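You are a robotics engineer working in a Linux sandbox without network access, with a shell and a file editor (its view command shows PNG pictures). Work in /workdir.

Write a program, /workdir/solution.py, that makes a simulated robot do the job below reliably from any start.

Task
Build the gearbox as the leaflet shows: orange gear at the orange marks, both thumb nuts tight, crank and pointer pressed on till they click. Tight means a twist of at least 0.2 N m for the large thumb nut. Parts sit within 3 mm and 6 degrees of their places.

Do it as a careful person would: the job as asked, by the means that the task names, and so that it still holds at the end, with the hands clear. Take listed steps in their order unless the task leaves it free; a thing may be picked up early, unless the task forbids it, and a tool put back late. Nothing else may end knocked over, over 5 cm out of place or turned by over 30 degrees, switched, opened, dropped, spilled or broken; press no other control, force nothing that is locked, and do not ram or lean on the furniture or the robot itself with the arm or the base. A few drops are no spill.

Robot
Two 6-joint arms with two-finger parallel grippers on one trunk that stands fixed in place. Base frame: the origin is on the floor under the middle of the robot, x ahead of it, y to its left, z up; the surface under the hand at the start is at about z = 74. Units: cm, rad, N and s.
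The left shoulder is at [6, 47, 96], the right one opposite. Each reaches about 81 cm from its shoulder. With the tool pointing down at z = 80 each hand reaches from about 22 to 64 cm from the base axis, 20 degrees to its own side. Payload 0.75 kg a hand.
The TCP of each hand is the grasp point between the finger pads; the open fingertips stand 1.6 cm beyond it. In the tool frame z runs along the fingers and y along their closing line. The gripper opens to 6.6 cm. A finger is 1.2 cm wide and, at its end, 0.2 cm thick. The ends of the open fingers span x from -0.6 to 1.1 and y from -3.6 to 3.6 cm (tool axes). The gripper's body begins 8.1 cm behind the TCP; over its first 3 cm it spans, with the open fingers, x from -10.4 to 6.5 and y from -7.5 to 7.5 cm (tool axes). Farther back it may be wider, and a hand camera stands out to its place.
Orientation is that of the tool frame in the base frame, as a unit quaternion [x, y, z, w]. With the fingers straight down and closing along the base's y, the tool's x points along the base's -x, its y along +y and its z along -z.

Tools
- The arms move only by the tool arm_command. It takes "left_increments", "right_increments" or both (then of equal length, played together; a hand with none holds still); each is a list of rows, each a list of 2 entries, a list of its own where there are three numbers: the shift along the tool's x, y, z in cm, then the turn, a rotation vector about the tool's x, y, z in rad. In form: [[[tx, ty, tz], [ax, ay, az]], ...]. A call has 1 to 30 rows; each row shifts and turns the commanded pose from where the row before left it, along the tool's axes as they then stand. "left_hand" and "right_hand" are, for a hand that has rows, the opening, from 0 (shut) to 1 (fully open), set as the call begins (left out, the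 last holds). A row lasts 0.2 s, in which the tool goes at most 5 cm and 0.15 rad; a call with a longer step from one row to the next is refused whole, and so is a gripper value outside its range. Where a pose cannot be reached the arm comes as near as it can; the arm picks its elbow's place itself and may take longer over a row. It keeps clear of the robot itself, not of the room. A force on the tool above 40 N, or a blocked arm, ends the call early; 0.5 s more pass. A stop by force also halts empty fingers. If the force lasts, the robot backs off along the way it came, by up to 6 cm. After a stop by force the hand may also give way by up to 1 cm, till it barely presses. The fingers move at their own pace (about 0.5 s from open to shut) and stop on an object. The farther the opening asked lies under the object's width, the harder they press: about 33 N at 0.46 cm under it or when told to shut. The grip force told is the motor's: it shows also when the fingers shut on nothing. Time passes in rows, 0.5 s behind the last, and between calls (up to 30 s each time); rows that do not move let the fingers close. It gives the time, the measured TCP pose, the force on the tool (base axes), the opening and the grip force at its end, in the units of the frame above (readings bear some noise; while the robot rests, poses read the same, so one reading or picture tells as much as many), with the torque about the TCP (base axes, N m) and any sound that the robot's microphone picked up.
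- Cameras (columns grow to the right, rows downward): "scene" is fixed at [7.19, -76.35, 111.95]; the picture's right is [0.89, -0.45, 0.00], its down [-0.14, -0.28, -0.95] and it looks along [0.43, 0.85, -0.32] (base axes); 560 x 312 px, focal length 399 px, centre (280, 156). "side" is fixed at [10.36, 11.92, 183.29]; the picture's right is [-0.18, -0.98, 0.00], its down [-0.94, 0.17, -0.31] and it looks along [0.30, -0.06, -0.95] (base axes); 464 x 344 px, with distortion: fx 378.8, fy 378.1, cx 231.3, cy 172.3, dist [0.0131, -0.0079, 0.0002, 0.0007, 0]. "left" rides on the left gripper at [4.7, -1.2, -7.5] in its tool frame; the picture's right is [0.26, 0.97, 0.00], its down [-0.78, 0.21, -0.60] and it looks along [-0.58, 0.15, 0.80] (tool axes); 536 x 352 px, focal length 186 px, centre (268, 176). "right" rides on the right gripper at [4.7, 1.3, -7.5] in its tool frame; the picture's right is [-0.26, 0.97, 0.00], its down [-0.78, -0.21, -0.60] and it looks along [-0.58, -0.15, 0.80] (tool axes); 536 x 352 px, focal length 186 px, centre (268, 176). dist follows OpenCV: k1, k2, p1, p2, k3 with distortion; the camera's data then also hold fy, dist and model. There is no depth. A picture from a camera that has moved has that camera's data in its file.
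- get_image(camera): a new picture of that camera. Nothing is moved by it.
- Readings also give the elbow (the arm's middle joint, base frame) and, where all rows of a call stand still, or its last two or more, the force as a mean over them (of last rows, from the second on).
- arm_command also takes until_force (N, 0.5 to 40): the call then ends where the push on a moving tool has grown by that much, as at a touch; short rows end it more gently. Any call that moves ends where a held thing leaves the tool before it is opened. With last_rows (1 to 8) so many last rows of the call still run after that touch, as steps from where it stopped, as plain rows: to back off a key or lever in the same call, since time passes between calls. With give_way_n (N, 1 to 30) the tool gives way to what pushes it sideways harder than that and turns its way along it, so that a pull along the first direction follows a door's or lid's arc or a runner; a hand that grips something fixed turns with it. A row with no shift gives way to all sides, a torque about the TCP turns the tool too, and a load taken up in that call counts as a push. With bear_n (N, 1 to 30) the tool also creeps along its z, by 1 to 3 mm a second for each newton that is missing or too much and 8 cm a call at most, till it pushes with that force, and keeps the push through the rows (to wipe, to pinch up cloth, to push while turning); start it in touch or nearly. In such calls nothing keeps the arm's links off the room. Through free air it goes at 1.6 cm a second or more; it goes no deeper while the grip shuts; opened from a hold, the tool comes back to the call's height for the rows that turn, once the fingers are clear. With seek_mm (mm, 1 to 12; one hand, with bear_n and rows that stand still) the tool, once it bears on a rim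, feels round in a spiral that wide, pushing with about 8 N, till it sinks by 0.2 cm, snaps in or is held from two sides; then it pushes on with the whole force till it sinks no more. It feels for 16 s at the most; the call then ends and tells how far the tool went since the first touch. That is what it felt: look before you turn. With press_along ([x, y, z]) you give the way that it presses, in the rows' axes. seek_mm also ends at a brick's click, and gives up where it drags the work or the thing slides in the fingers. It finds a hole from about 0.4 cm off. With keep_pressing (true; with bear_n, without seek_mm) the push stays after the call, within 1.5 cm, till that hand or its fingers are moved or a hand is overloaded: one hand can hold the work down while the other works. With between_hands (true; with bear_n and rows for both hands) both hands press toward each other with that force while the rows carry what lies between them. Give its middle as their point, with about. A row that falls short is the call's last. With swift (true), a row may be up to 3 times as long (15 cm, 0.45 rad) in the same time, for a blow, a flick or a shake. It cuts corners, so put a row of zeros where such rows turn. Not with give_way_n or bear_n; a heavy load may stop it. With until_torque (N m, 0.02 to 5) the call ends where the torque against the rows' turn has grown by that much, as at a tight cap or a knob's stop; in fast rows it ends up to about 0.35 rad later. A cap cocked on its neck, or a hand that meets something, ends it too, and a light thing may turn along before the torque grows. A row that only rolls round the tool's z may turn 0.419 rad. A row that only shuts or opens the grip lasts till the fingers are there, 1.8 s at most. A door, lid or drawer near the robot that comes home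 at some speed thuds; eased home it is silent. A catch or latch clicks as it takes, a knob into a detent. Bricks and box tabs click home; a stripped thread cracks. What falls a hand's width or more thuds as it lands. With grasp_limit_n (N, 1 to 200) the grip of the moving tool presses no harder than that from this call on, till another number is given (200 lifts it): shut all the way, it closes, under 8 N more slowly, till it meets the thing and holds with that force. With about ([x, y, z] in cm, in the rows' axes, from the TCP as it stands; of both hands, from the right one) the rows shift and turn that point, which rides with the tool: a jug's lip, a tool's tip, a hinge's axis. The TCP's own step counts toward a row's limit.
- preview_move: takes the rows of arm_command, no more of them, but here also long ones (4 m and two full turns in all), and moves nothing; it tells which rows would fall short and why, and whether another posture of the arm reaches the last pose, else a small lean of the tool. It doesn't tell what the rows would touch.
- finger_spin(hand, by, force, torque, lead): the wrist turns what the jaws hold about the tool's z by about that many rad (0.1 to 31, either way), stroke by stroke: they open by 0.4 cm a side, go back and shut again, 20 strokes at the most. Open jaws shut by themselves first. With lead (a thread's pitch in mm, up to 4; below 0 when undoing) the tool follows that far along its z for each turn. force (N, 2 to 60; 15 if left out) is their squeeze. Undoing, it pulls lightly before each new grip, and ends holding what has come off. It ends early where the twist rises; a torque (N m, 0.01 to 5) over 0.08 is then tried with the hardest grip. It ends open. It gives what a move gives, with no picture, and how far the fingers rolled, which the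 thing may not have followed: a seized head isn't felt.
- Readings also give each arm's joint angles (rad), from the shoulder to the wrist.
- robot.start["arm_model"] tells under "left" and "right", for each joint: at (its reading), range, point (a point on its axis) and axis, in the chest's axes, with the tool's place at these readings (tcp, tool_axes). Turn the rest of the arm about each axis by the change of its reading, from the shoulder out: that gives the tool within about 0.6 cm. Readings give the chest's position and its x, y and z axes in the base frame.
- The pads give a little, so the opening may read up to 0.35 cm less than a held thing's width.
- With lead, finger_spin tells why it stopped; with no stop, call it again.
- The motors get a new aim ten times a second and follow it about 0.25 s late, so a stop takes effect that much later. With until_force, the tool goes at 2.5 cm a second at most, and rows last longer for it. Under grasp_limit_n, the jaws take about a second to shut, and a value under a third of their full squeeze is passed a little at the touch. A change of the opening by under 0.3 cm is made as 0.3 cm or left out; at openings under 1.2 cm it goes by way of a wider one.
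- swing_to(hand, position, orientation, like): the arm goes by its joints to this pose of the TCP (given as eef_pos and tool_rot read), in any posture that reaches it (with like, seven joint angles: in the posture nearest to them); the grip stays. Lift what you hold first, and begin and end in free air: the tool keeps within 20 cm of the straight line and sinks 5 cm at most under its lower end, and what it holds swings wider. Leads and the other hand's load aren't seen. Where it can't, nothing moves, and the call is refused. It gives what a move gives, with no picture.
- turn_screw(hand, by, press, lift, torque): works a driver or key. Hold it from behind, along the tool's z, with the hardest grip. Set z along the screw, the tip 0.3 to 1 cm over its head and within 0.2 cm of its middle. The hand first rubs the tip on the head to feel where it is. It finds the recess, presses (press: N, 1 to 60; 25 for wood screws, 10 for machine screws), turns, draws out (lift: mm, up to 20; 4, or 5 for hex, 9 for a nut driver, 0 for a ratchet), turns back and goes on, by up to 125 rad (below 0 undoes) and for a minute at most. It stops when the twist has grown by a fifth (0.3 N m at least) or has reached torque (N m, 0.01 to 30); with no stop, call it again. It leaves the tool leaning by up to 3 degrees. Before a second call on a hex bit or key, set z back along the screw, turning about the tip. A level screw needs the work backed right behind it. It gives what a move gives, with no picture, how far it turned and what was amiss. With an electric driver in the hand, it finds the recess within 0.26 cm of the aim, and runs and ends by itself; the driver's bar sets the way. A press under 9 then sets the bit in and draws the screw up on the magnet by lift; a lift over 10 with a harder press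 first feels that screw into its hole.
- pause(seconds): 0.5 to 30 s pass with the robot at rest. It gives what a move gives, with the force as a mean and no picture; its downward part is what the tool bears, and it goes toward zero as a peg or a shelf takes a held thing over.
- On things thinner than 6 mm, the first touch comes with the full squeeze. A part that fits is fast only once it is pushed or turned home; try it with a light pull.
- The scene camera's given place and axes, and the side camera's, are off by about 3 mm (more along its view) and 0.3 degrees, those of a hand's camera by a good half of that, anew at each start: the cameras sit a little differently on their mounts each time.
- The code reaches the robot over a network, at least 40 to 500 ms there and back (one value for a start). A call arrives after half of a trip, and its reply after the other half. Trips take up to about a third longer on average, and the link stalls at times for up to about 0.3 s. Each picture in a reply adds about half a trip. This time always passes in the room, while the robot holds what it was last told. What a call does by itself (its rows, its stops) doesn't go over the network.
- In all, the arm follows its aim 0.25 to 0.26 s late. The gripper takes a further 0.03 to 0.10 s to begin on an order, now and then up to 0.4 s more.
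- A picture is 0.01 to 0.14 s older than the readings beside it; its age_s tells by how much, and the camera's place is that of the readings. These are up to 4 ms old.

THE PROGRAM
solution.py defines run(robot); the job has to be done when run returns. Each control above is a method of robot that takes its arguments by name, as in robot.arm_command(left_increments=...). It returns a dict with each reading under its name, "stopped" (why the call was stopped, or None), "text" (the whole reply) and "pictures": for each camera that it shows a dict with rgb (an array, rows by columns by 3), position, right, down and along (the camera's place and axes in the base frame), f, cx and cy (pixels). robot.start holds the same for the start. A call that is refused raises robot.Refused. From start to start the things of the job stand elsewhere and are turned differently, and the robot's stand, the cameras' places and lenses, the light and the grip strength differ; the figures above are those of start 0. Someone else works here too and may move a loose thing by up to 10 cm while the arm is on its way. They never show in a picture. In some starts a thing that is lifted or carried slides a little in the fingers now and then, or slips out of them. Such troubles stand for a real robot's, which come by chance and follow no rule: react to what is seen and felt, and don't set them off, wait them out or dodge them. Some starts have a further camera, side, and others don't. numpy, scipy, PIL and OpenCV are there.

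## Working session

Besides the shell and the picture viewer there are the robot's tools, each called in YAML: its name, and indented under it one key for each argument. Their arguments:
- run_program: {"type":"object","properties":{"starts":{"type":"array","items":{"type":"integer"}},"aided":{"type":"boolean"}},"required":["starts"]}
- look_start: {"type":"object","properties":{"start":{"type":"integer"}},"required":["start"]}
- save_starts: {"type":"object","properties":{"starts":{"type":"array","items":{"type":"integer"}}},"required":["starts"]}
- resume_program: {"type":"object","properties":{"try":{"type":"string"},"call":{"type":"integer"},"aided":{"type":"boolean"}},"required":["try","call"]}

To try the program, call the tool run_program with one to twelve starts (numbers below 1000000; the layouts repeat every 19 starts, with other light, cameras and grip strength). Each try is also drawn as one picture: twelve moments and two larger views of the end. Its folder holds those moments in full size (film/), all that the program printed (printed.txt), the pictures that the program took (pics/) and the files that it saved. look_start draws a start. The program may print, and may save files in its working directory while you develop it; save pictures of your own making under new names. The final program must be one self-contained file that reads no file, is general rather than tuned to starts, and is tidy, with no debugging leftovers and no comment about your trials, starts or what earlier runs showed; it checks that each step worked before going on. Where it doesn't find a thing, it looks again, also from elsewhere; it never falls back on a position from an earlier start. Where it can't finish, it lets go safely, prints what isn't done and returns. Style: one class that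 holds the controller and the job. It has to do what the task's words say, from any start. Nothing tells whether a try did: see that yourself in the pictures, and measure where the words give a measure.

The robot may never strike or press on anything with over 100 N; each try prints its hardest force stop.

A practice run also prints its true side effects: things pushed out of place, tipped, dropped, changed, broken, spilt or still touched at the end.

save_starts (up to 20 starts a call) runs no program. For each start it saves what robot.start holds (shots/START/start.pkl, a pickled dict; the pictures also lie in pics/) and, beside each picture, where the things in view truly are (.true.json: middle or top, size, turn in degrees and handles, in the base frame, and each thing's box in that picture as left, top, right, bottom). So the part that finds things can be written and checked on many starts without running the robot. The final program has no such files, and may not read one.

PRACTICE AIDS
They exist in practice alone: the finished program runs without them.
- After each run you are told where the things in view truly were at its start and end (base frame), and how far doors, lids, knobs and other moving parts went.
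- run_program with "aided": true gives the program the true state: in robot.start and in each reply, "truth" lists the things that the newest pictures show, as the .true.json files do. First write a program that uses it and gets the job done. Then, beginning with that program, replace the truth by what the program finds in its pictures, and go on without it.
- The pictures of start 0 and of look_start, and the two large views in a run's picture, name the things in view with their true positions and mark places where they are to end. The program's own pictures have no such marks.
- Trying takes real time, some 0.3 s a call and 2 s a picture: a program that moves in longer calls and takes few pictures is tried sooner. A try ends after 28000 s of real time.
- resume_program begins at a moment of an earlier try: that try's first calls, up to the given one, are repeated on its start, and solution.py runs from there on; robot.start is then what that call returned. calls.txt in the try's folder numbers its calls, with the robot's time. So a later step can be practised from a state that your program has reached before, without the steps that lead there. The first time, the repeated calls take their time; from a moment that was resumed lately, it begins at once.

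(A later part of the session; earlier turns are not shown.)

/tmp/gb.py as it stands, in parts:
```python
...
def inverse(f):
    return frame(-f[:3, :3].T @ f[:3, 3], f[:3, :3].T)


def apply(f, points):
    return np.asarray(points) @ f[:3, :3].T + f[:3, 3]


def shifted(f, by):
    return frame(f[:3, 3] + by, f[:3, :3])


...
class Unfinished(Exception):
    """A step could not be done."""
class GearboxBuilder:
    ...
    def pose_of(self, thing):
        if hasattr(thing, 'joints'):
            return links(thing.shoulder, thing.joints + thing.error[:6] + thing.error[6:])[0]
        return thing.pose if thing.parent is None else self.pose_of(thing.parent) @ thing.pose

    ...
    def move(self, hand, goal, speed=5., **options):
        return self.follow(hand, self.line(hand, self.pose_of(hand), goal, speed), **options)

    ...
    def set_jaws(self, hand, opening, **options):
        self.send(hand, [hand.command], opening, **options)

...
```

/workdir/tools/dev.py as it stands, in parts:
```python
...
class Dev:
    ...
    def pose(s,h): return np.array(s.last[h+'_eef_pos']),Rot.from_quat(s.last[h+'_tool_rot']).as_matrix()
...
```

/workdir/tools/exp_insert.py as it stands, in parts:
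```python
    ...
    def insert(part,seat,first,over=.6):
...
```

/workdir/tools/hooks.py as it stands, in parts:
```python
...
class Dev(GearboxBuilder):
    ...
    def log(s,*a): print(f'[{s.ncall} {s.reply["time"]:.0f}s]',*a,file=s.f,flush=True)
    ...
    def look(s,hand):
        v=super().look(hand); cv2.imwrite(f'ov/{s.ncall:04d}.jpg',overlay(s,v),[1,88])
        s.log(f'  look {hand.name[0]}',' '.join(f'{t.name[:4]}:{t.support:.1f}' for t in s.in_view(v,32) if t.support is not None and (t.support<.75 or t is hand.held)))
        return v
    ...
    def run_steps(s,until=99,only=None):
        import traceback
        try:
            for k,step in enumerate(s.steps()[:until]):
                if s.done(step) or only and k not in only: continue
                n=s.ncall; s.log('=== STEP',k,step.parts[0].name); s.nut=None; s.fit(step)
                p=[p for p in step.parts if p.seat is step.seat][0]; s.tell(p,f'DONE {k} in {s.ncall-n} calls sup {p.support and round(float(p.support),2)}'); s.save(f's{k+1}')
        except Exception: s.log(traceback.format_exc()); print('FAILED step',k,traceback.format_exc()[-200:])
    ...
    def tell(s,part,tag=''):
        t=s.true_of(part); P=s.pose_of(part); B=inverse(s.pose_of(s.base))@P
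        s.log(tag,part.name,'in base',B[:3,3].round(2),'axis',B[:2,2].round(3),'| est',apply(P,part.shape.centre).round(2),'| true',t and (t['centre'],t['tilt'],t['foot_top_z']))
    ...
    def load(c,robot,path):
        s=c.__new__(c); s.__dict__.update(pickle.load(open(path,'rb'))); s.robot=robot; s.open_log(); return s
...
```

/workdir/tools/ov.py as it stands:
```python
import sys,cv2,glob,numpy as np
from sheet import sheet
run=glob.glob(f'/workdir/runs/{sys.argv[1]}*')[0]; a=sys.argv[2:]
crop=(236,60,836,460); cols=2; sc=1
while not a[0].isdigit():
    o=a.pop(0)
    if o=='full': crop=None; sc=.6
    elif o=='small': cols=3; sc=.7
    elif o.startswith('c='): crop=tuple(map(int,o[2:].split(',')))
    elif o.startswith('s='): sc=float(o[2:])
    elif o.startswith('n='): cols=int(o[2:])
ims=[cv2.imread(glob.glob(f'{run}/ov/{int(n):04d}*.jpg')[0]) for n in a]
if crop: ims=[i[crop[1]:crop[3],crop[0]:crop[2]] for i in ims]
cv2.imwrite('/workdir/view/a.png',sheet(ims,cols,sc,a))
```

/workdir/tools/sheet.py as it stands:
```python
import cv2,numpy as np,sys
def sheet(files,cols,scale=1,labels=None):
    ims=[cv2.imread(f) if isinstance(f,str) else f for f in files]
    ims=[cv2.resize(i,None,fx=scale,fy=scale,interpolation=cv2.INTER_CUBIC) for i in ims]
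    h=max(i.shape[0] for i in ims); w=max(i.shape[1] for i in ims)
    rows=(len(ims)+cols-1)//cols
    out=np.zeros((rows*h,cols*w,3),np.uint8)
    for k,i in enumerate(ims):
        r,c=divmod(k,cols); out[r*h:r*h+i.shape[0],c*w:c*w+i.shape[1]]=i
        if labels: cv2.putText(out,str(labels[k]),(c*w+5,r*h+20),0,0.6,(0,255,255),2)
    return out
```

```bash
cd /workdir; cat tools/hooks.py; cat tools/build.py; cat tools/lg.sh tools/lx.sh
```

```text
from off import *
import os
import builtins
def _print(*a,**k):
    if 'file' not in k and getattr(Dev,'me',None): Dev.me.log('PRINT',*a)
    builtins.print(*a,**k)
gb.print=_print
class Dev(GearboxBuilder):
    def __init__(s,robot):
        super().__init__(robot); s.ncall=0; s.npic=0; s.truth={}; s.moves=[]; s.t0=time.time(); s.open_log(); s.keep(robot.start)
    def open_log(s): Dev.me=s; s.f=open('log.txt','a'); os.makedirs('ov',exist_ok=True)
    def log(s,*a): print(f'[{s.ncall} {s.reply["time"]:.0f}s]',*a,file=s.f,flush=True)
    def keep(s,r):
        if r.get('truth'):
            s.truth=r['truth']; A=s.__dict__.setdefault('seen',[])
            for t in s.truth: A[:]=[u for u in A if u['name']!=t['name'] or np.linalg.norm(np.subtract(u['centre'],t['centre']))>1]+[t]
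    def call(s,tool,**k):
        r=super().call(tool,**k); s.ncall+=1; s.keep(r)
        extra={a:b for a,b in r.items() if not any(a.startswith(p) for p in('left_','right_','chest','left joints','right joints')) and a not in('time','text','pictures','truth','stopped','stops so far') and len(a)<36}
        if r['stopped'] or extra or 'out of reach' in r['text'] or tool not in('arm_command','swing_to'): s.log('  !!',tool,r['stopped'],extra,'OUT OF REACH'*('out of reach' in r['text']))
        return r
    def follow(s,hand,path,opening=None,**o):
        e=hand.error[:6]+hand.error[6:]; was=hand.synced; r=super().follow(hand,path,opening,**o)
        goal=links(hand.shoulder,np.array(path[-1])-e)[0]; at=links(hand.shoulder,hand.joints)[0]
        extra=''
        if r and was and not hand.synced: s.log('DESYNC',hand.name,round(float(np.linalg.norm(turn_vector((inverse(goal)@at)[:3,:3]))),3),round(float(np.linalg.norm((at-goal)[:3,3])),2))
        part=hand.held or getattr(s,'pressed',None)
        if part and part.pose is not None and s.base.pose is not None:
            B=inverse(s.pose_of(s.base))@s.pose_of(part); extra=f'part {B[:3,3].round(2)} {B[:2,2].round(2)}'
        elif np.any(o.get('push',0)): extra=f'tip {apply(inverse(s.pose_of(s.base))@s.pose_of(hand),FINGERTIP).round(2)}'
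        if getattr(s,'nut',None) and np.any(o.get('push',0)):
            extra+=f' twist {hand.twist} open {hand.opening} grip {s.reply[hand.name+"_grasp_force"]}'
        s.log(f'  move {hand.name[0]} n={len(path)} err',((at-goal)[:3,3]*10).round(1),'F',hand.force.round(0),'push',np.linalg.norm(o.get('push',0)),extra)
        return r
    def photograph(s,hand):
        real=s.robot.get_image
        def spy(**k): r=real(**k); s.keep(r); s.raw=r['pictures'][hand.name]; return r
        class P: get_image=staticmethod(spy)
        rb=s.robot; s.robot=P
        try: v=super().photograph(hand)
        finally: s.robot=rb
        s.ncall+=1; s.npic+=1; v.raw=s.raw['rgb'][:v.free.shape[0]].copy(); v.gain=hand.gain.copy(); return v
    def look(s,hand):
        v=super().look(hand); cv2.imwrite(f'ov/{s.ncall:04d}.jpg',overlay(s,v),[1,88])
        s.log(f'  look {hand.name[0]}',' '.join(f'{t.name[:4]}:{t.support:.1f}' for t in s.in_view(v,32) if t.support is not None and (t.support<.75 or t is hand.held)))
        return v
    def inspect(s,kind,place,shift=0.):
        before=s.missing(kind); s.got=[]; state=pickle.dumps({k:v for k,v in s.__dict__.items() if k not in('robot','f','raw','reply','got')}); t0=time.process_time(); super().inspect(kind,place,shift)
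        os.makedirs('insp',exist_ok=True); pickle.dump(dict(state=state,name=before[0].name,place=place,views=[pack(v) for v in s.got],truth=s.seen if hasattr(s,'seen') else [],hands={h.name:h.error for h in s.hands}),open(f'insp/{s.ncall:04d}.pkl','wb')); s.got=None
        s.log('INSPECT',before[0].name,place.round(1),'->',[(apply(s.pose_of(p),kind.centre).round(1).tolist(),round(np.degrees(tilt_of(p.pose))),round(p.found.value,2),p.found.rests,p.support and round(p.support,2)) for p in before if p.pose is not None].__repr__().replace('np.float64',''))
    def view_of(s,*a,**k):
        v=super().view_of(*a,**k)
        if getattr(s,'got',None) is not None: s.got.append(v)
        return v
    def candidates(s,views,kind):
        C=super().candidates(views,kind); s.log('CAND',s.missing(kind)[0].name,[(c.centre[:2].round().astype(int).tolist(),round(float(sum(list(c.values.values())[:3])),2)) for c in C[:len(s.missing(kind))+5]])
        if len(views)>8 and not os.path.exists('survey.pkl'): pickle.dump(dict(state=pickle.dumps({k:v for k,v in s.__dict__.items() if k not in('robot','f','raw','reply','got')}),views=[pack(v) for v in views],truth=getattr(s,'seen',[])),open('survey.pkl','wb'))
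        return C
    def report(s):
        out=[]
        for name,L in groups(s).items():
            for t in [t for t in getattr(s,'seen',[]) if t['name']==name]:
                E=[(np.linalg.norm((apply(s.pose_of(p),p.shape.centre)-t['centre'])[:2]),k) for k,p in enumerate(L) if p.pose is not None]
                d,k=min(E,default=(9,0)); p=L[k]
                if d>2.5: out.append(f'MISSING {name} {t["centre"]} t{t["tilt"]}')
                elif p is not s.base and (d>.9 or abs(np.degrees(tilt_of(p.pose))-t['tilt'])>7 or abs(apply(p.pose,p.shape.centre)[2]-t['centre'][2])>.6): out.append(f'OFF {name} {(apply(p.pose,p.shape.centre)-t["centre"]).round(1)} tilt {np.degrees(tilt_of(p.pose)):.0f}/{t["tilt"]}')
        s.log('REPORT',out,'cpu',round(time.process_time())); print(out,'calls',s.ncall,'cpu',round(time.process_time()),'missing',[p.name for p in s.missing()],'leaflet',s.leaflet is not None)
    def take(s,part,plan):
        s.log('TAKE',part.name,plan.hand.name,'cost',round(plan.cost,2),'grip',np.degrees(plan.grip.tilt).round(),'final',plan.final,'at',apply(s.pose_of(part),part.shape.centre).round(1),'tilt',round(np.degrees(tilt_of(s.pose_of(part)))))
        super().take(part,plan); G=plan.grip.frame@part.pose; s.log('  in hand',G[:3,3].round(2),G[:2,2].round(2),'open',plan.hand.opening)
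    def refit(s,view,part,poses,margin=0.):
        a=part.pose; r=super().refit(view,part,poses,margin)
        if r: s.log('  REFIT',part.name,(part.pose-a)[:3,3].round(2),np.degrees(turn_vector(part.pose[:3,:3]@a[:3,:3].T)).round())
        return r
    def look_again(s,hand,part):
        s.tell(part,'DOUBT'); super().look_again(hand,part); s.tell(part,'AGAIN')
    def base_moved(s,hand):
        a=s.base.pose.copy(); r=super().base_moved(hand)
        if r: s.log('BASEMOVED',(s.base.pose-a)[:2,3].round(2),np.degrees(turn_vector(s.base.pose[:3,:3]@a[:3,:3].T))[2].round(1),s.base.support)
        return r
    def work(s,put,aim,twist,wiggle,*a,**k):
        s.log('  work',twist,round(wiggle,2)); return super().work(put,aim,twist,wiggle,*a,**k)
    def seat_bearing(s,put): s.tell(put.part,'BEFORE SEAT'); super().seat_bearing(put)
    def drive_bearing(s,put): s.tell(put.part,'BEFORE SEAT'); super().drive_bearing(put)
    def touch(s,plan,place): s.log('  TOUCH',plan.hand.name,'tilt',round(np.degrees(np.arccos(-plan.like[2,2])))); return super().touch(plan,place)
    def press(s,put,*a,**k):
        s.pressed=put.part
        try: return super().press(put,*a,**k)
        finally: s.pressed=None; s.tell(put.part,'PRESSED')
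    def tamp(s,plan,place,forces,wiggle=0.):
        s.log('  TAMP',list(forces),wiggle,'tilt',round(np.degrees(np.arccos(-plan.like[2,2])))); super().tamp(plan,place,forces,wiggle)
    def plan_strokes(s,nut,seat):
        S=super().plan_strokes(nut,seat); s.log('strokes',S.hand.name,np.degrees([S.grip.tilt,S.first,S.sweep]).round()); s.nut=nut; return S
    def lose(s,part): s.log('LOSE',part.name); super().lose(part)
    def let_go(s,put,*a,**k): s.tell(put.part,'RELEASE'); super().let_go(put,*a,**k)
    def done(s,step): return any(p.seat is not None and np.allclose(p.seat,step.seat,atol=.1) for p in step.parts)
    def stayed_on_seat(s,put):
        lost=put.part.pose is None; r=super().stayed_on_seat(put); s.log('RETRY',put.part.name,'lost',lost,'stayed',r); return r
    def run_steps(s,until=99,only=None):
        import traceback
        try:
            for k,step in enumerate(s.steps()[:until]):
                if s.done(step) or only and k not in only: continue
                n=s.ncall; s.log('=== STEP',k,step.parts[0].name); s.nut=None; s.fit(step)
                p=[p for p in step.parts if p.seat is step.seat][0]; s.tell(p,f'DONE {k} in {s.ncall-n} calls sup {p.support and round(float(p.support),2)}'); s.save(f's{k+1}')
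        except Exception: s.log(traceback.format_exc()); print('FAILED step',k,traceback.format_exc()[-200:])
    def other(s,cam,tag=''):
        r=s.robot.get_image(camera=cam); s.ncall+=1; s.keep(r); P=r['pictures'][cam]; cv2.imwrite(f'ov/{s.ncall:04d}_{cam}.jpg',P['rgb'][...,::-1],[1,92]); return P
    def true_of(s,part):
        name=[n for n,L in groups(s).items() if any(p is part for p in L)]
        T=[t for t in s.truth if name and t['name']==name[0]]
        if not T: return None
        c=apply(s.pose_of(part),part.shape.centre); t=min(T,key=lambda t:np.linalg.norm(c-t['centre']))
        return t
    def tell(s,part,tag=''):
        t=s.true_of(part); P=s.pose_of(part); B=inverse(s.pose_of(s.base))@P
        s.log(tag,part.name,'in base',B[:3,3].round(2),'axis',B[:2,2].round(3),'| est',apply(P,part.shape.centre).round(2),'| true',t and (t['centre'],t['tilt'],t['foot_top_z']))
    def save(s,name):
        d={k:v for k,v in s.__dict__.items() if k not in('robot','f','raw','got')}; pickle.dump(d,open(f'{name}.pkl','wb')); s.log('SAVED',name,s.ncall)
    @classmethod
    def load(c,robot,path):
        s=c.__new__(c); s.__dict__.update(pickle.load(open(path,'rb'))); s.robot=robot; s.open_log(); return s
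def pack(v): return dict(hand=v.hand.name,joints=v.joints,camera=v.camera,raw=v.raw,gain=v.gain,f=v.f,centre=v.centre,free=np.packbits(v.free>0),shape=v.free.shape)
def unpack(b,d):
    v=Record(hand=[h for h in b.hands if h.name==d['hand']][0],joints=d['joints'],camera=d['camera'],rgb=(d['raw'][:d['shape'][0]]*d['gain']).astype(np.float32),f=d['f'],centre=d['centre'])
    v.maps=colour_maps(v.rgb); v.masks=colour_masks(v); v.free=(np.unpackbits(d['free'])[:d['shape'][0]*d['shape'][1]].reshape(d['shape'])*255).astype(np.uint8); return v
import glob,sys
def source(): return ''.join(open(f).read() for f in sorted(glob.glob('/workdir/src/[a-z]_*.py')))
def module():
    import types
    m=types.ModuleType('gb'); sys.modules['gb']=m; s=source(); open('/tmp/gb.py','w').write(s); exec(compile(s,'/tmp/gb.py','exec'),m.__dict__); return m
#!/bin/bash
# lg.sh RUN_START FROM TO : compact log lines
awk -v a=$2 -v b=$3 '{n=substr($1,2)+0; if(n>=a&&n<=b) print}' /workdir/runs/*$1/log.txt | sed -E 's/^\[([0-9]+) [0-9]+s\] +/\1 /; s/ +/ /g; s/\[ /[/g; s/ \]/]/g; s/push 0.0//; s/np.float64//g; s/move /m/; s/ part / P/; s/ err / e/; s/\. / /g; s/\.\]/]/g' | cut -c1-${4:-150}
#!/bin/bash
# lx.sh RUN FROM TO PATTERN [width]
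/workdir/tools/lg.sh $1 $2 $3 400 | grep -E "$4" | sed -E 's/push ([0-9]+\.[0-9])[0-9]+/p\1/; s/push /p/; s/ n=[0-9]+//; s/ in base//; s/\| est \[[^]]*\] //; s/true \(//' | cut -c1-${5:-130}
```

```bash
cd /workdir; for d in runs/037_start*; do echo "== $d $(grep -c DESYNC $d/log.txt) desync, $(grep -c BASEMOVED $d/log.txt) basemoved, $(grep -c DOUBT $d/log.txt) doubt, $(grep -c PRINT $d/log.txt) prints; $(tail -1 $d/log.txt)"; done; tools/lx.sh 037_start95 0 9999 'STEP|PRINT|TAKE|LOSE|DONE|RETRY|INSPECT' 170 | head -120
```

```text
== runs/037_start102 0 desync, 0 basemoved, 7 doubt, 0 prints; [723 1158s] END []
== runs/037_start86 0 desync, 0 basemoved, 1 doubt, 0 prints; [576 1014s] END []
== runs/037_start87 0 desync, 1 basemoved, 2 doubt, 8 prints; [730 1310s] END []
== runs/037_start88 0 desync, 0 basemoved, 1 doubt, 0 prints; [550 1063s] END []
== runs/037_start89 0 desync, 0 basemoved, 4 doubt, 0 prints; [613 1174s] END []
== runs/037_start90 0 desync, 0 basemoved, 2 doubt, 0 prints; [521 870s] END []
== runs/037_start91 0 desync, 0 basemoved, 1 doubt, 3 prints; [554 1192s] END []
== runs/037_start92 0 desync, 0 basemoved, 2 doubt, 0 prints; [581 1051s] END []
== runs/037_start93 0 desync, 0 basemoved, 1 doubt, 1 prints; [618 1185s] END []
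== runs/037_start94 0 desync, 0 basemoved, 0 doubt, 3 prints; [560 992s] END []
== runs/037_start95 0 desync, 1 basemoved, 0 doubt, 18 prints; [844 1571s] END []
== runs/037_start96 0 desync, 0 basemoved, 2 doubt, 0 prints; [645 1192s] END []
69 INSPECT orange gear [53.9 16.8 78.9] -> [([53.8, 16.6, 78.6], 0, (0.8), True, (0.97))]
73 INSPECT blue gear [28.4 33.2 78] -> [([28.2, 33.0, 77.6], 2, (0.84), True, (0.97))]
77 INSPECT yellow gear [67.7 39 78] -> [([67.7, 39.0, 77.9], 0, (0.88), True, (0.92))]
81 INSPECT green gear [47.5 30.4 78.9] -> [([47.8, 30.2, 77.4], 56, (0.84), True, (0.94))]
85 INSPECT pointer [54.7 56.3 75] -> [([54.7, 56.4, 74.7], 0, (0.83), True, (0.98))]
90 INSPECT crank [30.4 15.8 76.1] -> [([29.3, 16.1, 74.9], 96, (0.68), True, (0.98))]
94 INSPECT sleeve [48.3 35.8 76.8] -> [([48.3, 35.8, 76.6], 2, (1.23), True, (0.74))]
98 INSPECT sleeve [24.9 46.5 76.7] -> [([25.0, 46.6, 76.5], 2, (0.81), True, (0.67))]
103 INSPECT bridge [51 -24.4 75.6] -> [([50.5, -24.5, 75.7], 1, (0.87), True, (0.93))]
107 INSPECT thumb nut [43.9 -34 74.9] -> [([43.6, -34.0, 74.9], 1, (0.88), True, (1.0))]
111 INSPECT thumb nut [29.2 -28.6 74.9] -> [([28.9, -28.5, 74.2], 0, (0.86), True, (1.0))]
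115 INSPECT bearing [45.4 -14.1 75.1] -> [([44.8, -19.1, 75.3], 0, (0.88), True, (1.0)), ([38.9, -13.6, 75.4], 0, (0.87), True, (1.0)), ([45.2, -14.1, 75.3], 0, (0.87), T
119 INSPECT bearing [38.3 -29 75.1] -> [([37.8, -28.6, 75.3], 0, (0.86), True, (1.0)), ([44.2, -29.0, 75.1], 0, (0.86), True, (1.0)), ([38.2, -23.6, 75.3], 0, (0.85), Tru
119 === STEP 0 bearing
119 TAKE bearing right cost 3.05 grip 29.0 final True at [39 -13.6 75.3] tilt 0
128 LOSE bearing
128 PRINT Setback: the fingers missed the bearing; trying again.
137 INSPECT bearing [39.1 -13.3 75.1] -> [([39.3, -13.0, 75.4], 1, (0.87), True, (1.0))]
137 TAKE bearing right cost 2.56 grip 29.0 final True at [39.3 -13 75.4] tilt 1
147 LOSE bearing
147 PRINT Setback: the fingers missed the bearing; trying again.
162 INSPECT bearing [39.7 -13.2 75.1] -> [([40.2, -12.8, 75.4], 1, (0.86), True, (1.0))]
162 TAKE bearing right cost 2.94 grip 29.0 final True at [40.2 -12.8 75.4] tilt 1
172 LOSE bearing
172 PRINT Setback: the fingers missed the bearing; trying again.
186 INSPECT bearing [39.4 -10 75.1] -> [([38.9, -16.6, 75.3], 0, (0.84), True, (1.0))]
186 TAKE bearing right cost 3.51 grip 29.0 final True at [45.3 -13.9 75.2] tilt 1
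189 LOSE bearing
189 LOSE bearing
189 PRINT Setback: the bearing is not where it was; trying again.
198 INSPECT bearing [45.6 -12.2 75.1] -> [([44.9, -17.2, 75.4], 0, (0.88), True, (1.0)), ([45.5, -12.3, 75.3], 0, (0.86), True, (1.0))]
198 TAKE bearing right cost 4.17 grip 29.0 final True at [45.5 -12.3 75.3] tilt 0
209 LOSE bearing
209 PRINT Setback: the fingers missed the bearing; trying again.
222 INSPECT bearing [39.3 -10 75.1] -> [([45.6, -12.0, 75.3], 0, (0.87), True, (1.0))]
222 TAKE bearing right cost 4.44 grip 29.0 final True at [45.6 -12 75.3] tilt 0
233 LOSE bearing
233 PRINT Setback: the fingers missed the bearing; trying again.
246 INSPECT bearing [39.4 -9.9 75.1] -> [([45.8, -11.9, 75.3], 1, (0.86), True, (1.0))]
246 TAKE bearing right cost 4.49 grip 29.0 final True at [45.8 -11.9 75.3] tilt 1
256 LOSE bearing
256 PRINT Setback: the fingers missed the bearing; trying again.
269 INSPECT bearing [39.3 -10 75.1] -> [([45.7, -11.8, 75.3], 1, (0.87), True, (1.0))]
269 TAKE bearing right cost 4.89 grip 29.0 final True at [45.7 -11.8 75.3] tilt 1
311 DONE 0 in 192 calls sup 1.0 bearing [-5.93 0.02 1.73] axis [-0.041 0.03] | [42.4, 10.3, 76.1], 3, [75.6, 76.6])
311 === STEP 1 bearing
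311 TAKE bearing right cost 1.84 grip 22.0 final True at [39.3 -16.4 75.3] tilt 1
320 LOSE bearing
320 PRINT Setback: the fingers missed the bearing; trying again.
329 INSPECT bearing [45.3 -26.9 75.1] -> [([45.3, -26.7, 75.3], 1, (0.88), True, (1.0))]
329 TAKE bearing right cost 1.78 grip 22.0 final True at [45.4 -16.9 75.4] tilt 0
341 LOSE bearing
341 PRINT Setback: the fingers missed the bearing; trying again.
354 INSPECT bearing [39.3 -21.3 75.1] -> [([39.2, -26.3, 75.4], 1, (0.87), True, (1.0))]
354 TAKE bearing right cost 2.16 grip 22.0 final True at [38.9 -18.2 75.1] tilt 1
357 LOSE bearing
357 LOSE bearing
357 PRINT Setback: the bearing is not where it was; trying again.
367 INSPECT bearing [46.1 -16.5 75.1] -> [([45.7, -21.6, 75.3], 0, (0.88), True, (1.0)), ([46.0, -16.5, 75.3], 1, (0.88), True, (1.0))]
367 TAKE bearing right cost 2.02 grip 22.0 final True at [46 -16.5 75.3] tilt 1
376 LOSE bearing
376 PRINT Setback: the bearing slipped out of the fingers; trying again.
386 INSPECT bearing [39.5 -21.3 75.1] -> [([39.6, -21.3, 75.2], 0, (0.86), True, (1.0))]
386 TAKE bearing right cost 2.16 grip 22.0 final True at [39.6 -21.3 75.2] tilt 0
397 LOSE bearing
397 PRINT Setback: the fingers missed the bearing; trying again.
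410 INSPECT bearing [46 -17.7 75.1] -> [([39.7, -17.8, 75.4], 0, (0.87), True, (1.0))]
410 TAKE bearing right cost 2.48 grip 22.0 final True at [39.7 -17.8 75.4] tilt 0
436 LOSE bearing
436 PRINT Setback: the bearing slipped out of the fingers; trying again.
442 RETRY bearing lost True stayed True
442 DONE 1 in 131 calls sup 1.0 bearing [-1.98 0.02 1.65] axis [0.006 0.029] | [43.1, 6.4, 76.0], 2, [75.6, 76.5])
442 === STEP 2 bearing
442 TAKE bearing right cost 1.13 grip 15.0 final True at [45.8 -21.6 75.3] tilt 1
444 LOSE bearing
444 LOSE bearing
444 LOSE bearing
444 LOSE bearing
444 PRINT Setback: the bearing is not where it was; trying again.
453 INSPECT bearing [46 -17.7 75.1] -> [([46.0, -17.7, 75.3], 1, (0.88), True, (1.0)), ([46.0, -22.8, 75.3], 0, (0.87), True, (1.0)), ([40.0, -11.2, 75.3], 1, (0.62), Tru
457 INSPECT bearing [46 -27.8 75.1] -> [([45.9, -27.7, 75.3], 1, (0.88), True, (1.0))]
457 TAKE bearing right cost 1.21 grip 15.0 final True at [40 -11.2 75.3] tilt 1
508 LOSE bearing
508 PRINT Setback: the bearing is not where it was; trying again.
513 RETRY bearing lost True stayed True
513 DONE 2 in 71 calls sup 1.0 bearing [2.04 0.02 1.68] axis [0.003 0.051] | [43.7, 2.4, 76.1], 4, [75.6, 76.6])
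513 === STEP 3 bearing
513 TAKE bearing right cost 2.93 grip 29.0 final True at [46 -17.8 75.4] tilt 1
522 LOSE bearing
522 PRINT Setback: the fingers missed the bearing; trying again.
531 INSPECT bearing [38.2 -24.3 75.1] -> [([38.6, -24.4, 74.9], 1, (0.88), True, (1.0))]
531 TAKE bearing right cost 3.01 grip 29.0 final True at [46.1 -22.8 75.3] tilt 0
554 LOSE bearing
554 PRINT Setback: the bearing slipped out of the fingers; trying again.
560 RETRY bearing lost True stayed True
560 DONE 3 in 47 calls sup 1.0 bearing [6.05 0.03 1.69] axis [0.026 -0.027] | [44.3, -1.6, 76.1], 4, [75.6, 76.6])
560 === STEP 4 orange gear
560 TAKE orange gear left cost 0.12 grip 8.0 final True at [53.8 16.8 78.6] tilt 0
594 DONE 4 in 34 calls sup 0.85 orange gear [-5.94 0.02 1.18] axis [-0.05 0.006] | [42.5, 10.5, 79.7], 3, [75.0, 84.5])
594 === STEP 5 blue gear
594 TAKE blue gear left cost 0.01 grip 0.0 final True at [28.3 33.1 77.7] tilt 1
623 DONE 5 in 29 calls sup 0.73 blue gear [-1.99 0.02 1.1] axis [-0.001 0.016] | [43.1, 6.3, 78.9], 2, [74.9, 82.9])
623 === STEP 6 yellow gear
623 TAKE yellow gear left cost 0.84 grip 22.0 final True at [67.7 39.2 77.8] tilt 1
637 LOSE yellow gear
637 PRINT Setback: the yellow gear slipped out of the fingers; trying again.
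637 RETRY yellow gear lost True stayed False
646 INSPECT yellow gear [66.8 36.7 78] -> [([67.1, 36.6, 77.8], 0, (0.88), True, (0.95))]
646 TAKE yellow gear left cost 1.35 grip 22.0 final True at [67.1 36.6 77.8] tilt 0
678 DONE 6 in 55 calls sup 0.82 yellow gear [1.96 0.02 1.16] axis [0.001 0.042] | [43.9, 2.4, 78.9], 3, [74.9, 83.0])
678 === STEP 7 green gear
678 TAKE green gear left cost 1.75 grip 29.0 final True at [47.7 30.4 77.4] tilt 55
713 DONE 7 in 35 calls sup 0.91 green gear [6.01 0.09 1.12] axis [0.037 -0.047] | [44.1, -1.8, 79.7], 4, [74.8, 84.7])
713 === STEP 8 sleeve
713 TAKE sleeve left cost 0.15 grip 8.0 final True at [48.2 36 76.7] tilt 0
749 DONE 8 in 36 calls sup 0.27 sleeve [-10.2 -0 2.15] axis [0 0] | [41.7, 14.5, 78.6], 0, [76.1, 81.1])
749 === STEP 9 sleeve
749 TAKE sleeve left cost 4.15 grip -25.0 final False at [24.9 46.8 76.5] tilt 0
770 TAKE sleeve right cost 0.49 grip 15.0 final True at [32.2 7.8 76.8] tilt 2
811 DONE 9 in 62 calls sup 0.2 sleeve [10.2 -0 2.15] axis [-0 0] | [44.7, -5.8, 78.6], 0, [76.1, 81.1])
```

```bash
cd /workdir; tools/lg.sh 037_start95 119 150; tools/lg.sh 037_start95 425 442;  cd tools; python ov.py 037_start95 122 124 126 146 435; grep -n -i "opening\|grasp" ../runs/037_start95/calls.txt | head -5; sed -n 120,130p ../runs/037_start95/calls.txt | cut -c1-250; ls ../runs/037_start95/ov | head -20
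```

```text
119 look r 
119 INSPECT bearing [38.3 -29 75.1] -> [([37.8, -28.6, 75.3], 0, (0.86), True, (1.0)), ([44.2, -29.0, 75.1], 0, (0.86), True, (1.0)), ([38.2, -23.6, 7
119 REPORT [] cpu 23
119 SAVED s0 119
119 === STEP 0 bearing
119 TAKE bearing right cost 3.05 grip 29.0 final True at [39 -13.6 75.3] tilt 0
120 mr n=12 e[-1.5 0.4 0.2] F [0 0 1]  
121 look r 
122 mr n=8 e[-1.5 -0.1 -0.3] F [0 1 1]  
123 look r 
124 mr n=4 e[-1.1 -0.5 -0] F [-3 -1 1]  
125 look r base:0.7
128 mr n=6 e[0.6 0.2 2] F [0 0 -2]  
128 LOSE bearing
128 PRINT Setback: the fingers missed the bearing; trying again.
129 mr n=6 e[0.1 -0.2 0.5] F [-0 -1 -2]  
130 mr n=22 e[0.6 0.2 1.9] F [0 -0 -1]  
131 REFIT base [-0.68 -0.91 0] [0 0 2]
131 look r thum:0.1
132 mr n=11 e[-0.1 -0.1 0.8] F [2 3 -0]  
133 look r 
133 CAND bearing [([39, -13], 0.79)]
134 mr n=17 e[0.8 -0.2 0.1] F [2 2 -1]  
135 look r 
136 mr n=22 e[-0.8 1 -0.7] F [-3 -2 -0]  
137 look r 
137 INSPECT bearing [39.1 -13.3 75.1] -> [([39.3, -13.0, 75.4], 1, (0.87), True, (1.0))]
137 TAKE bearing right cost 2.56 grip 29.0 final True at [39.3 -13 75.4] tilt 1
138 mr n=2 e[0.4 0.6 1.7] F [0 1 -1]  
139 mr n=26 e[-0.5 -0.7 0] F [1 0 1]  
140 REFIT base [-0.06 0.4 -0] [0 0 2]
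140 look r 
141 mr n=8 e[-0.1 0.7 0.2] F [1 1 1]  
142 look r bear:0.5
143 mr n=4 e[-1.1 -0.1 -0.4] F [0 0 1]  
144 look r bear:0.4
147 mr n=6 e[0.2 1.5 1.7] F [0 1 -2]  
147 LOSE bearing
147 PRINT Setback: the fingers missed the bearing; trying again.
148 mr n=6 e[0.1 0.4 -0.4] F [-1 0 -2]  
149 mr n=11 e[0 0.1 -0] F [-3 -2 -1]  
150 look r base:0.7 brid:0.7 bear:0.6 bear:0.3 bear:0.4 bear:0.7
425 look r bear:0.6
426 mr n=2 e[-1 -0.5 -1.6] F [-2 -3 -0]  P[-1.95 -0.11 2.34] [-0 0]
427 look r bear:0.6
428 mr n=2 e[1.1 -0.3 0.9] F [1 1 -2]  P[-1.95 0.1 2.6] [-0 -0]
429 look r bear:0.5
429 REFIT bearing [0.02 0 -0.01] [-0 1 -0]
430 mr n=2 e[-0.3 -0.2 -1.3] F [4 7 -1]  P[-1.99 -0.04 2.37] [0 0]
431 look r bear:0.6
432 mr n=3 e[0.1 0.1 1.7] F [-1 -1 1]  P[-2.02 0.01 2.2] [0 -0]
432 work 0.24 0.1
433 mr n=17 e[-0.5 -1.3 -2.7] F [1 3 -1] push 2.0 P[-1.88 -0.1 1.9] [-0 0.01]
433 work 0.24 0.0
434 mr n=17 e[0.6 -0.7 -0.5] F [5 6 0] push 2.0 P[-1.92 0.03 1.81] [0 0.01]
434 work 0.24 0.0
435 mr n=17 e[0.8 -0.5 -0.2] F [4 7 -1] push 2.0 P[-1.94 0.06 1.75] [0 0]
435 work 0.24 0.0
436 !! arm_command stopped in row 10 (right hand): the held thing left the tool; the commanded pose is now the measured one {'stopped in row 10 (right
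436 LOSE bearing
436 PRINT Setback: the bearing slipped out of the fingers; trying again.
437 mr n=7 e[0.1 1.8 2.9] F [4 7 1]  
439 mr n=7 e[-1.1 -0.5 1.5] F [3 5 -1]  
440 look r 
441 mr n=16 e[-0.9 -0.8 0.2] F [2 3 -1]  
442 look r 
442 RETRY bearing lost True stayed True
442 BEFORE SEAT bearing in base [-1.98 0.02 1.65] axis [0.006 0.029] | est [42.96 6.16 76.05] | true ([43.1, 6.4, 76.0], 2, [75.6, 76.5])
442 DONE 1 in 131 calls sup 1.0 bearing in base [-1.98 0.02 1.65] axis [0.006 0.029] | est [42.96 6.16 76.05] | true ([43.1, 6.4, 76.0], 2, [75.6, 76.
442 SAVED s2 442
442 === STEP 2 bearing
442 TAKE bearing right cost 1.13 grip 15.0 final True at [45.8 -21.6 75.3] tilt 1
120 285.5 s arm_command
121 285.7 s get_image
122 288.0 s arm_command
123 288.1 s get_image
124 289.6 s arm_command
125 289.8 s get_image
126 290.9 s arm_command
127 292.0 s arm_command
128 293.8 s arm_command
129 295.6 s arm_command
130 301.1 s arm_command
0010.jpg
0012.jpg
0014.jpg
0016.jpg
0021.jpg
0023.jpg
0025.jpg
0027.jpg
0029.jpg
0031.jpg
0033.jpg
0035.jpg
0037.jpg
0039.jpg
0041.jpg
0043.jpg
0045.jpg
0048.jpg
0050.jpg
0052.jpgTraceback (most recent call last):
  File "/workdir/tools/ov.py", line 12, in <module>
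    ims=[cv2.imread(glob.glob(f'{run}/ov/{int(n):04d}*.jpg')[0]) for n in a]
                    ~~~~~~~~~~~~~~~~~~~~~~~~~~~~~~~~~~~~~~~~^^^
IndexError: list index out of range
```

```bash
cd /workdir/tools; cat ov.py; python ov.py 037_start95 full 121 123 125 140 142 144
```

```text
import sys,cv2,glob,numpy as np
from sheet import sheet
run=glob.glob(f'/workdir/runs/{sys.argv[1]}*')[0]; a=sys.argv[2:]
crop=(236,60,836,460); cols=2; sc=1
while not a[0].isdigit():
    o=a.pop(0)
    if o=='full': crop=None; sc=.6
    elif o=='small': cols=3; sc=.7
    elif o.startswith('c='): crop=tuple(map(int,o[2:].split(',')))
    elif o.startswith('s='): sc=float(o[2:])
    elif o.startswith('n='): cols=int(o[2:])
ims=[cv2.imread(glob.glob(f'{run}/ov/{int(n):04d}*.jpg')[0]) for n in a]
if crop: ims=[i[crop[1]:crop[3],crop[0]:crop[2]] for i in ims]
cv2.imwrite('/workdir/view/a.png',sheet(ims,cols,sc,a))
```

View /workdir/view/a.png

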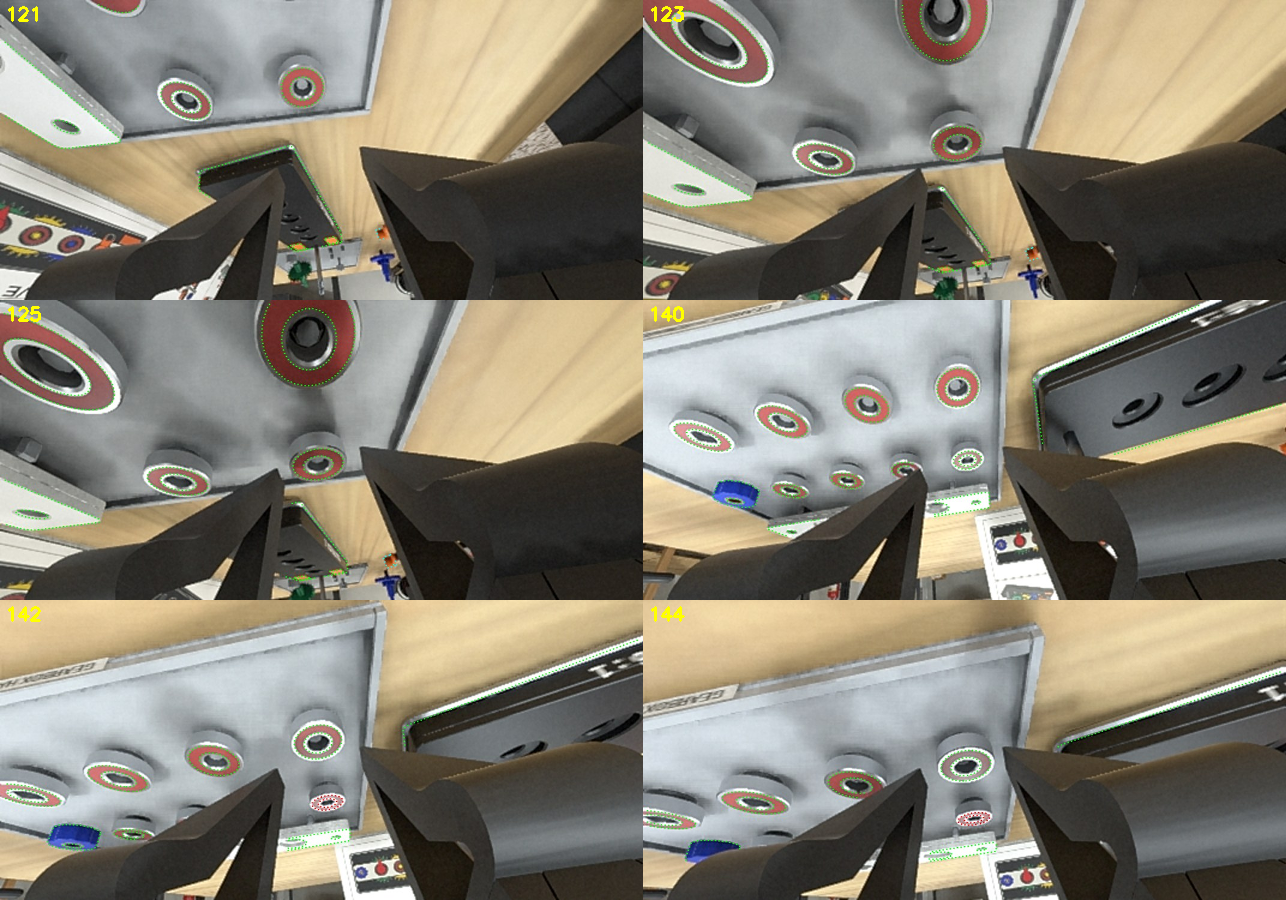

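```bash
cd /workdir; tools/lx.sh 037_start87 0 9999 'STEP|PRINT|TAKE|in hand|RETRY' 130 | head -60; for r in 86 88 90 93 94; do tools/lx.sh 037_start$r 0 330 'in hand|PRINT' 100 | head -5; done; grep -n "def grips\|def bearing_shape\|FINGERTIP =\|def finger" -A12 src/*.py | head -120
```

```text
136 === STEP 0 bearing
136 TAKE bearing right cost 5.31 grip 15.0 final False at [54 -8.6 75] tilt 2
146 PRINT Setback: the fingers missed the bearing; trying again.
155 TAKE bearing right cost 5.75 grip 15.0 final False at [54.4 -8.7 75.3] tilt 1
164 PRINT Setback: the fingers missed the bearing; trying again.
173 TAKE bearing right cost 6.03 grip 22.0 final False at [54.1 -8.8 75.4] tilt 1
183 PRINT Setback: the fingers missed the bearing; trying again.
192 TAKE bearing right cost 6.97 grip 15.0 final False at [54.2 -8.5 75.4] tilt 1
201 in hand [-0.2 -0.04 0.03] [-0.02 0.02] open 2.46
213 TAKE bearing left cost 4.3 grip 36.0 final True at [48 -8.5 75.4] tilt 2
225 in hand [0.09 0.02 0.09] [0.01 -0] open 2.47
237 === STEP 1 bearing
237 TAKE bearing left cost 0.45 grip 15.0 final True at [37.4 -3.8 74.3] tilt 0
246 in hand [-0.06 0.02 0.04] [0 0] open 2.47
260 === STEP 2 bearing
260 TAKE bearing right cost 3.26 grip 8.0 final False at [54.2 -13.6 75.5] tilt 1
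271 PRINT Setback: the fingers missed the bearing; trying again.
280 TAKE bearing right cost 3.53 grip 8.0 final False at [54.1 -13.5 75.4] tilt 0
290 PRINT Setback: the fingers missed the bearing; trying again.
299 TAKE bearing right cost 3.64 grip 8.0 final False at [54.2 -13.3 75.4] tilt 1
308 PRINT Setback: the fingers missed the bearing; trying again.
317 TAKE bearing right cost 3.63 grip 0.0 final False at [51.7 -12.9 75] tilt 1
327 in hand [0.04 -0.01 0.04] [0 -0.01] open 2.47
339 TAKE bearing right cost 3.43 grip 0.0 final False at [48.2 -13.5 75.4] tilt 1
348 in hand [-0.06 -0.01 0.08] [0 -0] open 2.47
359 TAKE bearing left cost 0.63 grip 15.0 final True at [32 2.2 74.3] tilt 0
371 in hand [0.02 0.01 0.03] [-0 0.01] open 2.47
383 PRINT Setback: the bearing slipped out of the fingers; trying again.
389 RETRY bearing lost True stayed True
413 === STEP 3 bearing
413 TAKE bearing right cost 4.43 grip 0.0 final False at [54.4 -18.4 75.6] tilt 1
427 in hand [0.01 -0.02 -0.02] [-0.01 0] open 2.48
437 TAKE bearing left cost 1.9 grip 22.0 final True at [32.1 -3.9 74.4] tilt 0
454 in hand [0 0.02 0.02] [-0 0] open 2.47
467 === STEP 4 orange gear
467 TAKE orange gear left cost 0.34 grip 8.0 final True at [55.9 55.6 78.5] tilt 1
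477 in hand [-0.02 0 0.09] [0 0] open 0.83
496 === STEP 5 blue gear
496 TAKE blue gear left cost 0.42 grip 15.0 final True at [58.5 31.9 78.2] tilt 1
511 in hand [-0.16 -0.02 -0.07] [0.01 0.01] open 0.82
534 === STEP 6 yellow gear
534 TAKE yellow gear left cost 0.79 grip 15.0 final True at [44.2 59 77.7] tilt 1
544 in hand [0.06 0.02 0.08] [0.01 0] open 0.82
564 === STEP 7 green gear
564 TAKE green gear left cost 1.34 grip 22.0 final True at [39.1 29 78.5] tilt 1
574 in hand [-0.04 0.04 0.06] [0.01 -0] open 0.83
594 === STEP 8 sleeve
594 TAKE sleeve left cost 0.18 grip 8.0 final True at [40.2 20.5 76.4] tilt 0
604 in hand [-0.1 0 0] [0 0] open 1.49
625 === STEP 9 sleeve
625 TAKE sleeve right cost 1.53 grip 29.0 final True at [41.8 7.5 76.5] tilt 1
637 in hand [0.12 -0.02 0.09] [-0.01 0.01] open 1.49
657 === STEP 10 bridge
657 TAKE bridge right cost 7.19 grip 22.0 final False at [60.7 -18.4 76] tilt 1
667 in hand [-0.02 0 0.01] [0 -0.01] open 3.56
678 TAKE bridge left cost 2.58 grip 22.0 final True at [37.1 2.2 74.5] tilt 0
688 in hand [-0.05 0.01 -0] [0 -0] open 3.56
689 PRINT Setback: the bridge slipped out of the fingers; trying again.
689 RETRY bridge lost True stayed False
699 TAKE bridge left cost 3.64 grip 22.0 final True at [36.8 2 74.7] tilt 0
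129 in hand [-0.04 0.01 -0.08] [0.01 -0] open 2.45
160 in hand [-0.03 -0.09 -0] [0.04 -0] open 2.48
181 in hand [0.01 0.01 0.03] [-0.01 -0.01] open 2.48
207 in hand [-0.07 -0.09 -0.06] [-0.01 0] open 2.48
228 in hand [0.13 0.01 0.11] [-0.01 -0] open 2.49
133 in hand [-0 -0.02 -0.04] [0 -0] open 2.48
155 in hand [-0.04 0.01 -0.01] [-0.01 -0] open 2.48
184 in hand [-0.06 -0.05 -0.04] [0.01 0] open 2.45
212 in hand [-0.06 -0.01 0] [0.01 -0.01] open 2.45
239 in hand [-0.02 -0.03 0.02] [0.01 -0] open 2.48
127 in hand [0.04 -0.04 0.09] [0 -0] open 2.46
155 in hand [0.06 -0.05 -0.02] [-0.01 0] open 2.46
207 in hand [-0.02 -0.04 0.1] [0 0] open 2.46
230 in hand [-0.08 -0.03 -0.03] [0 -0.01] open 2.46
282 in hand [-0.08 -0.05 0.05] [0 0] open 0.83
127 in hand [-0.02 -0.03 -0.01] [0 -0] open 2.46
152 in hand [-0.05 0.02 -0.02] [-0.01 0] open 2.46
178 in hand [-0.01 -0.01 -0.02] [0.01 -0] open 2.46
179 PRINT Setback: the bearing slipped out of the fingers; trying again.
198 in hand [-0.03 -0.03 -0.03] [0.01 0] open 2.48
128 in hand [0.08 -0.01 0.02] [-0 -0] open 2.45
163 PRINT Setback: the bearing slipped out of the fingers; trying again.
178 in hand [-0.02 -0.01 0.04] [0.01 0] open 2.45
188 PRINT Setback: the bearing slipped out of the fingers; trying again.
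203 in hand [-0.01 -0.02 0.05] [0.01 0.01] open 2.48
src/a_geo.py:106:FINGERTIP = np.array([.36, 0., 1.61])
src/a_geo.py-107-
src/a_geo.py-108-
src/a_geo.py-109-def links(shoulder, q):
src/a_geo.py-110-    """The tool's frame, and a point on the axis and the axis of each joint."""
src/a_geo.py-111-    upper = about_z(q[0]) @ about_y(q[1])
src/a_geo.py-112-    elbow = shoulder + upper @ [6., 0., 30.]
src/a_geo.py-113-    fore = upper @ about_y(q[2])
src/a_geo.py-114-    wrist = elbow + fore[:, 2] * FOREARM
src/a_geo.py-115-    hand = fore @ about_z(q[3]) @ about_y(q[4])
src/a_geo.py-116-    return (frame(wrist + hand[:, 2] * WRIST, hand @ about_z(q[5])),
src/a_geo.py-117-            np.array([shoulder, shoulder, elbow, wrist, wrist, wrist]),
src/a_geo.py-118-            np.array([UP, upper[:, 1], upper[:, 1], fore[:, 2], hand[:, 1], hand[:, 2]]))
--
src/b_shapes.py:19:def finger(side, opening):
src/b_shapes.py-20-    """The solids of a finger: its tapering end, its bow and its root."""
src/b_shapes.py-21-    def section(left, right, inner, outer, z):
src/b_shapes.py-22-        return rectangle(left, right, side * (opening / 2 + inner), side * (opening / 2 + outer)), z
src/b_shapes.py-23-    return [solid('dark', section(-.13, .85, 0, .19, 1.61), section(-2.2, 2.12, .54, 2.73, -4.5)),
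src/b_shapes.py-24-            solid('dark', section(-2.2, 2.4, .1, 2.7, -4.5), section(-2.2, 3.2, .1, 2.9, -5.5),
src/b_shapes.py-25-                  section(-2.2, 2.6, .1, 3., -6.5)),
src/b_shapes.py-26-            solid('dark', section(-2.2, 2.6, .1, 3., -6.3), section(-2.2, 2.2, .1, 4.2, -8.1))]
src/b_shapes.py-27-
src/b_shapes.py-28-
src/b_shapes.py-29-HAND_BODY = [prism(None, rectangle(-3.5, 3.5, -7.5, 7.5), -12., -8.1),
src/b_shapes.py-30-             prism(None, rectangle(-10.4, -3, -2.6, 2.6), -14., -8.1),
src/b_shapes.py-31-             prism(None, rectangle(2.9, 6.5, -3.1, 3.1), -11., -6.5),
--
src/b_shapes.py:37:def grips(points, width, headings=(0.,), tilts=TILTS, cost=0., axes=np.eye(3)):
src/b_shapes.py-38-    """Tool frames in a part's frame, with the lowest corner of the fingertips at the level of a point.
src/b_shapes.py-39-
src/b_shapes.py-40-    The points, headings and tilts are in the given axes (rows), of which the third is up.
src/b_shapes.py-41-    """
src/b_shapes.py-42-    found = []
src/b_shapes.py-43-    for point in points:
src/b_shapes.py-44-        for heading in headings:
src/b_shapes.py-45-            for tilt in tilts:
src/b_shapes.py-46-                rot = leaning(heading, tilt)
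src/b_shapes.py-47-                along = np.clip(tilt, -.33, .33)
src/b_shapes.py-48-                place = point + UP * (TIP_HALF - abs(along)) * abs(math.sin(tilt)) - rot @ (FINGERTIP + [along, 0, 0])
src/b_shapes.py-49-                found.append(Record(frame=frame(rot=np.transpose(axes)) @ frame(place, rot), width=width, tilt=tilt, cost=cost))
--
src/b_shapes.py:91:def bearing_shape():
src/b_shapes.py-92-    seal = [solid('seal', (ring(1.13), .8)), solid('seal', (ring(.67), .8), sign=-1)]
src/b_shapes.py-93-    return shape('seal', seal, [cylinder(None, 1.3, 0, .8, count=12)], grips([(0, 0, .5)], 2.6), level=.7)
src/b_shapes.py-94-
src/b_shapes.py-95-
src/b_shapes.py-96-def sleeve_shape():
src/b_shapes.py-97-    body = [cylinder('dark', .79, 0, 5, chamfer=.05)]
src/b_shapes.py-98-    return shape('dark', body, [cylinder('dark', .79, 0, 5, count=12)], grips([(0, 0, 3.3)], 1.6, tilts=ANY_TILTS), [(1, 0, 0)])
src/b_shapes.py-99-
src/b_shapes.py-100-
src/b_shapes.py-101-def bridge_shape():
src/b_shapes.py-102-    holes = [(ring(1.33, (x, 0)), 1.) for x in POCKETS] + [(ring(.44, (x, 0)), 1.) for x in STUDS]
src/b_shapes.py-103-    edges = [solid('white', (rounded(11.62, 1.81, .43), 1.))] + [solid('white', hole, sign=-1, sigma=2) for hole in holes]
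```

```bash
cd /workdir; cat > solution.py <<'EOF'
import sys; sys.path.insert(0,'/workdir/tools')
from hooks import *
class X(Dev):
    def shut_on(s,hand,part,width):
        for k in range(5):
            s.look(hand)
            rel=inverse(s.pose_of(part))@s.pose_of(hand)
            s.log('TRY',k,'tip in part',apply(rel,FINGERTIP).round(2),'open before',hand.opening)
            s.set_jaws(hand,0); s.log('  shut',hand.opening,s.reply[hand.name+'_grasp_force']); s.look(hand); s.tell(part,'shut')
            s.set_jaws(hand,3.7)
            s.move(hand,shifted(s.pose_of(hand),-.12*UP),2.)
        raise Unfinished('x')
def run(robot):
    b=X.load(robot,'/workdir/runs/037_start95/s0.pkl')
    for h in b.hands: b.log(h.name,h.camera.pose[:3,3].round(2),np.sqrt(np.diag(b.cov)[h.camera.at]).round(3))
    b.run_steps(only=[0])
EOF
grep -n "def get_ready" -A32 src/e_find.py
```

```text
342:    def get_ready(self):
343-        """Learns how the cameras and joints sit, and where the base, the leaflet and the parts are."""
344-        views = []
345-        for hand in self.hands:
346-            self.park(hand)
347-            self.fit_mount(self.photograph(hand))
348-        for hand in self.hands[::-1]:
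349-            self.find_base(hand)
350-            place = self.base.pose[:3, 3].copy()
351-            for ahead, distance, heading, tilt in ((14, 31, .6, .35), (0, 25, .9, .1), (0, 25, 0, 0), (0, 25, .5, .6)):
352-                views.append(self.view_of(hand, place + [ahead, 0, 0], distance, heading, tilt))
353-                del views[-1].maps, views[-1].rgb
354-                if ahead:
355-                    self.find_leaflet()
356-        self.survey(views=views)
357-        self.find_leaflet()
```

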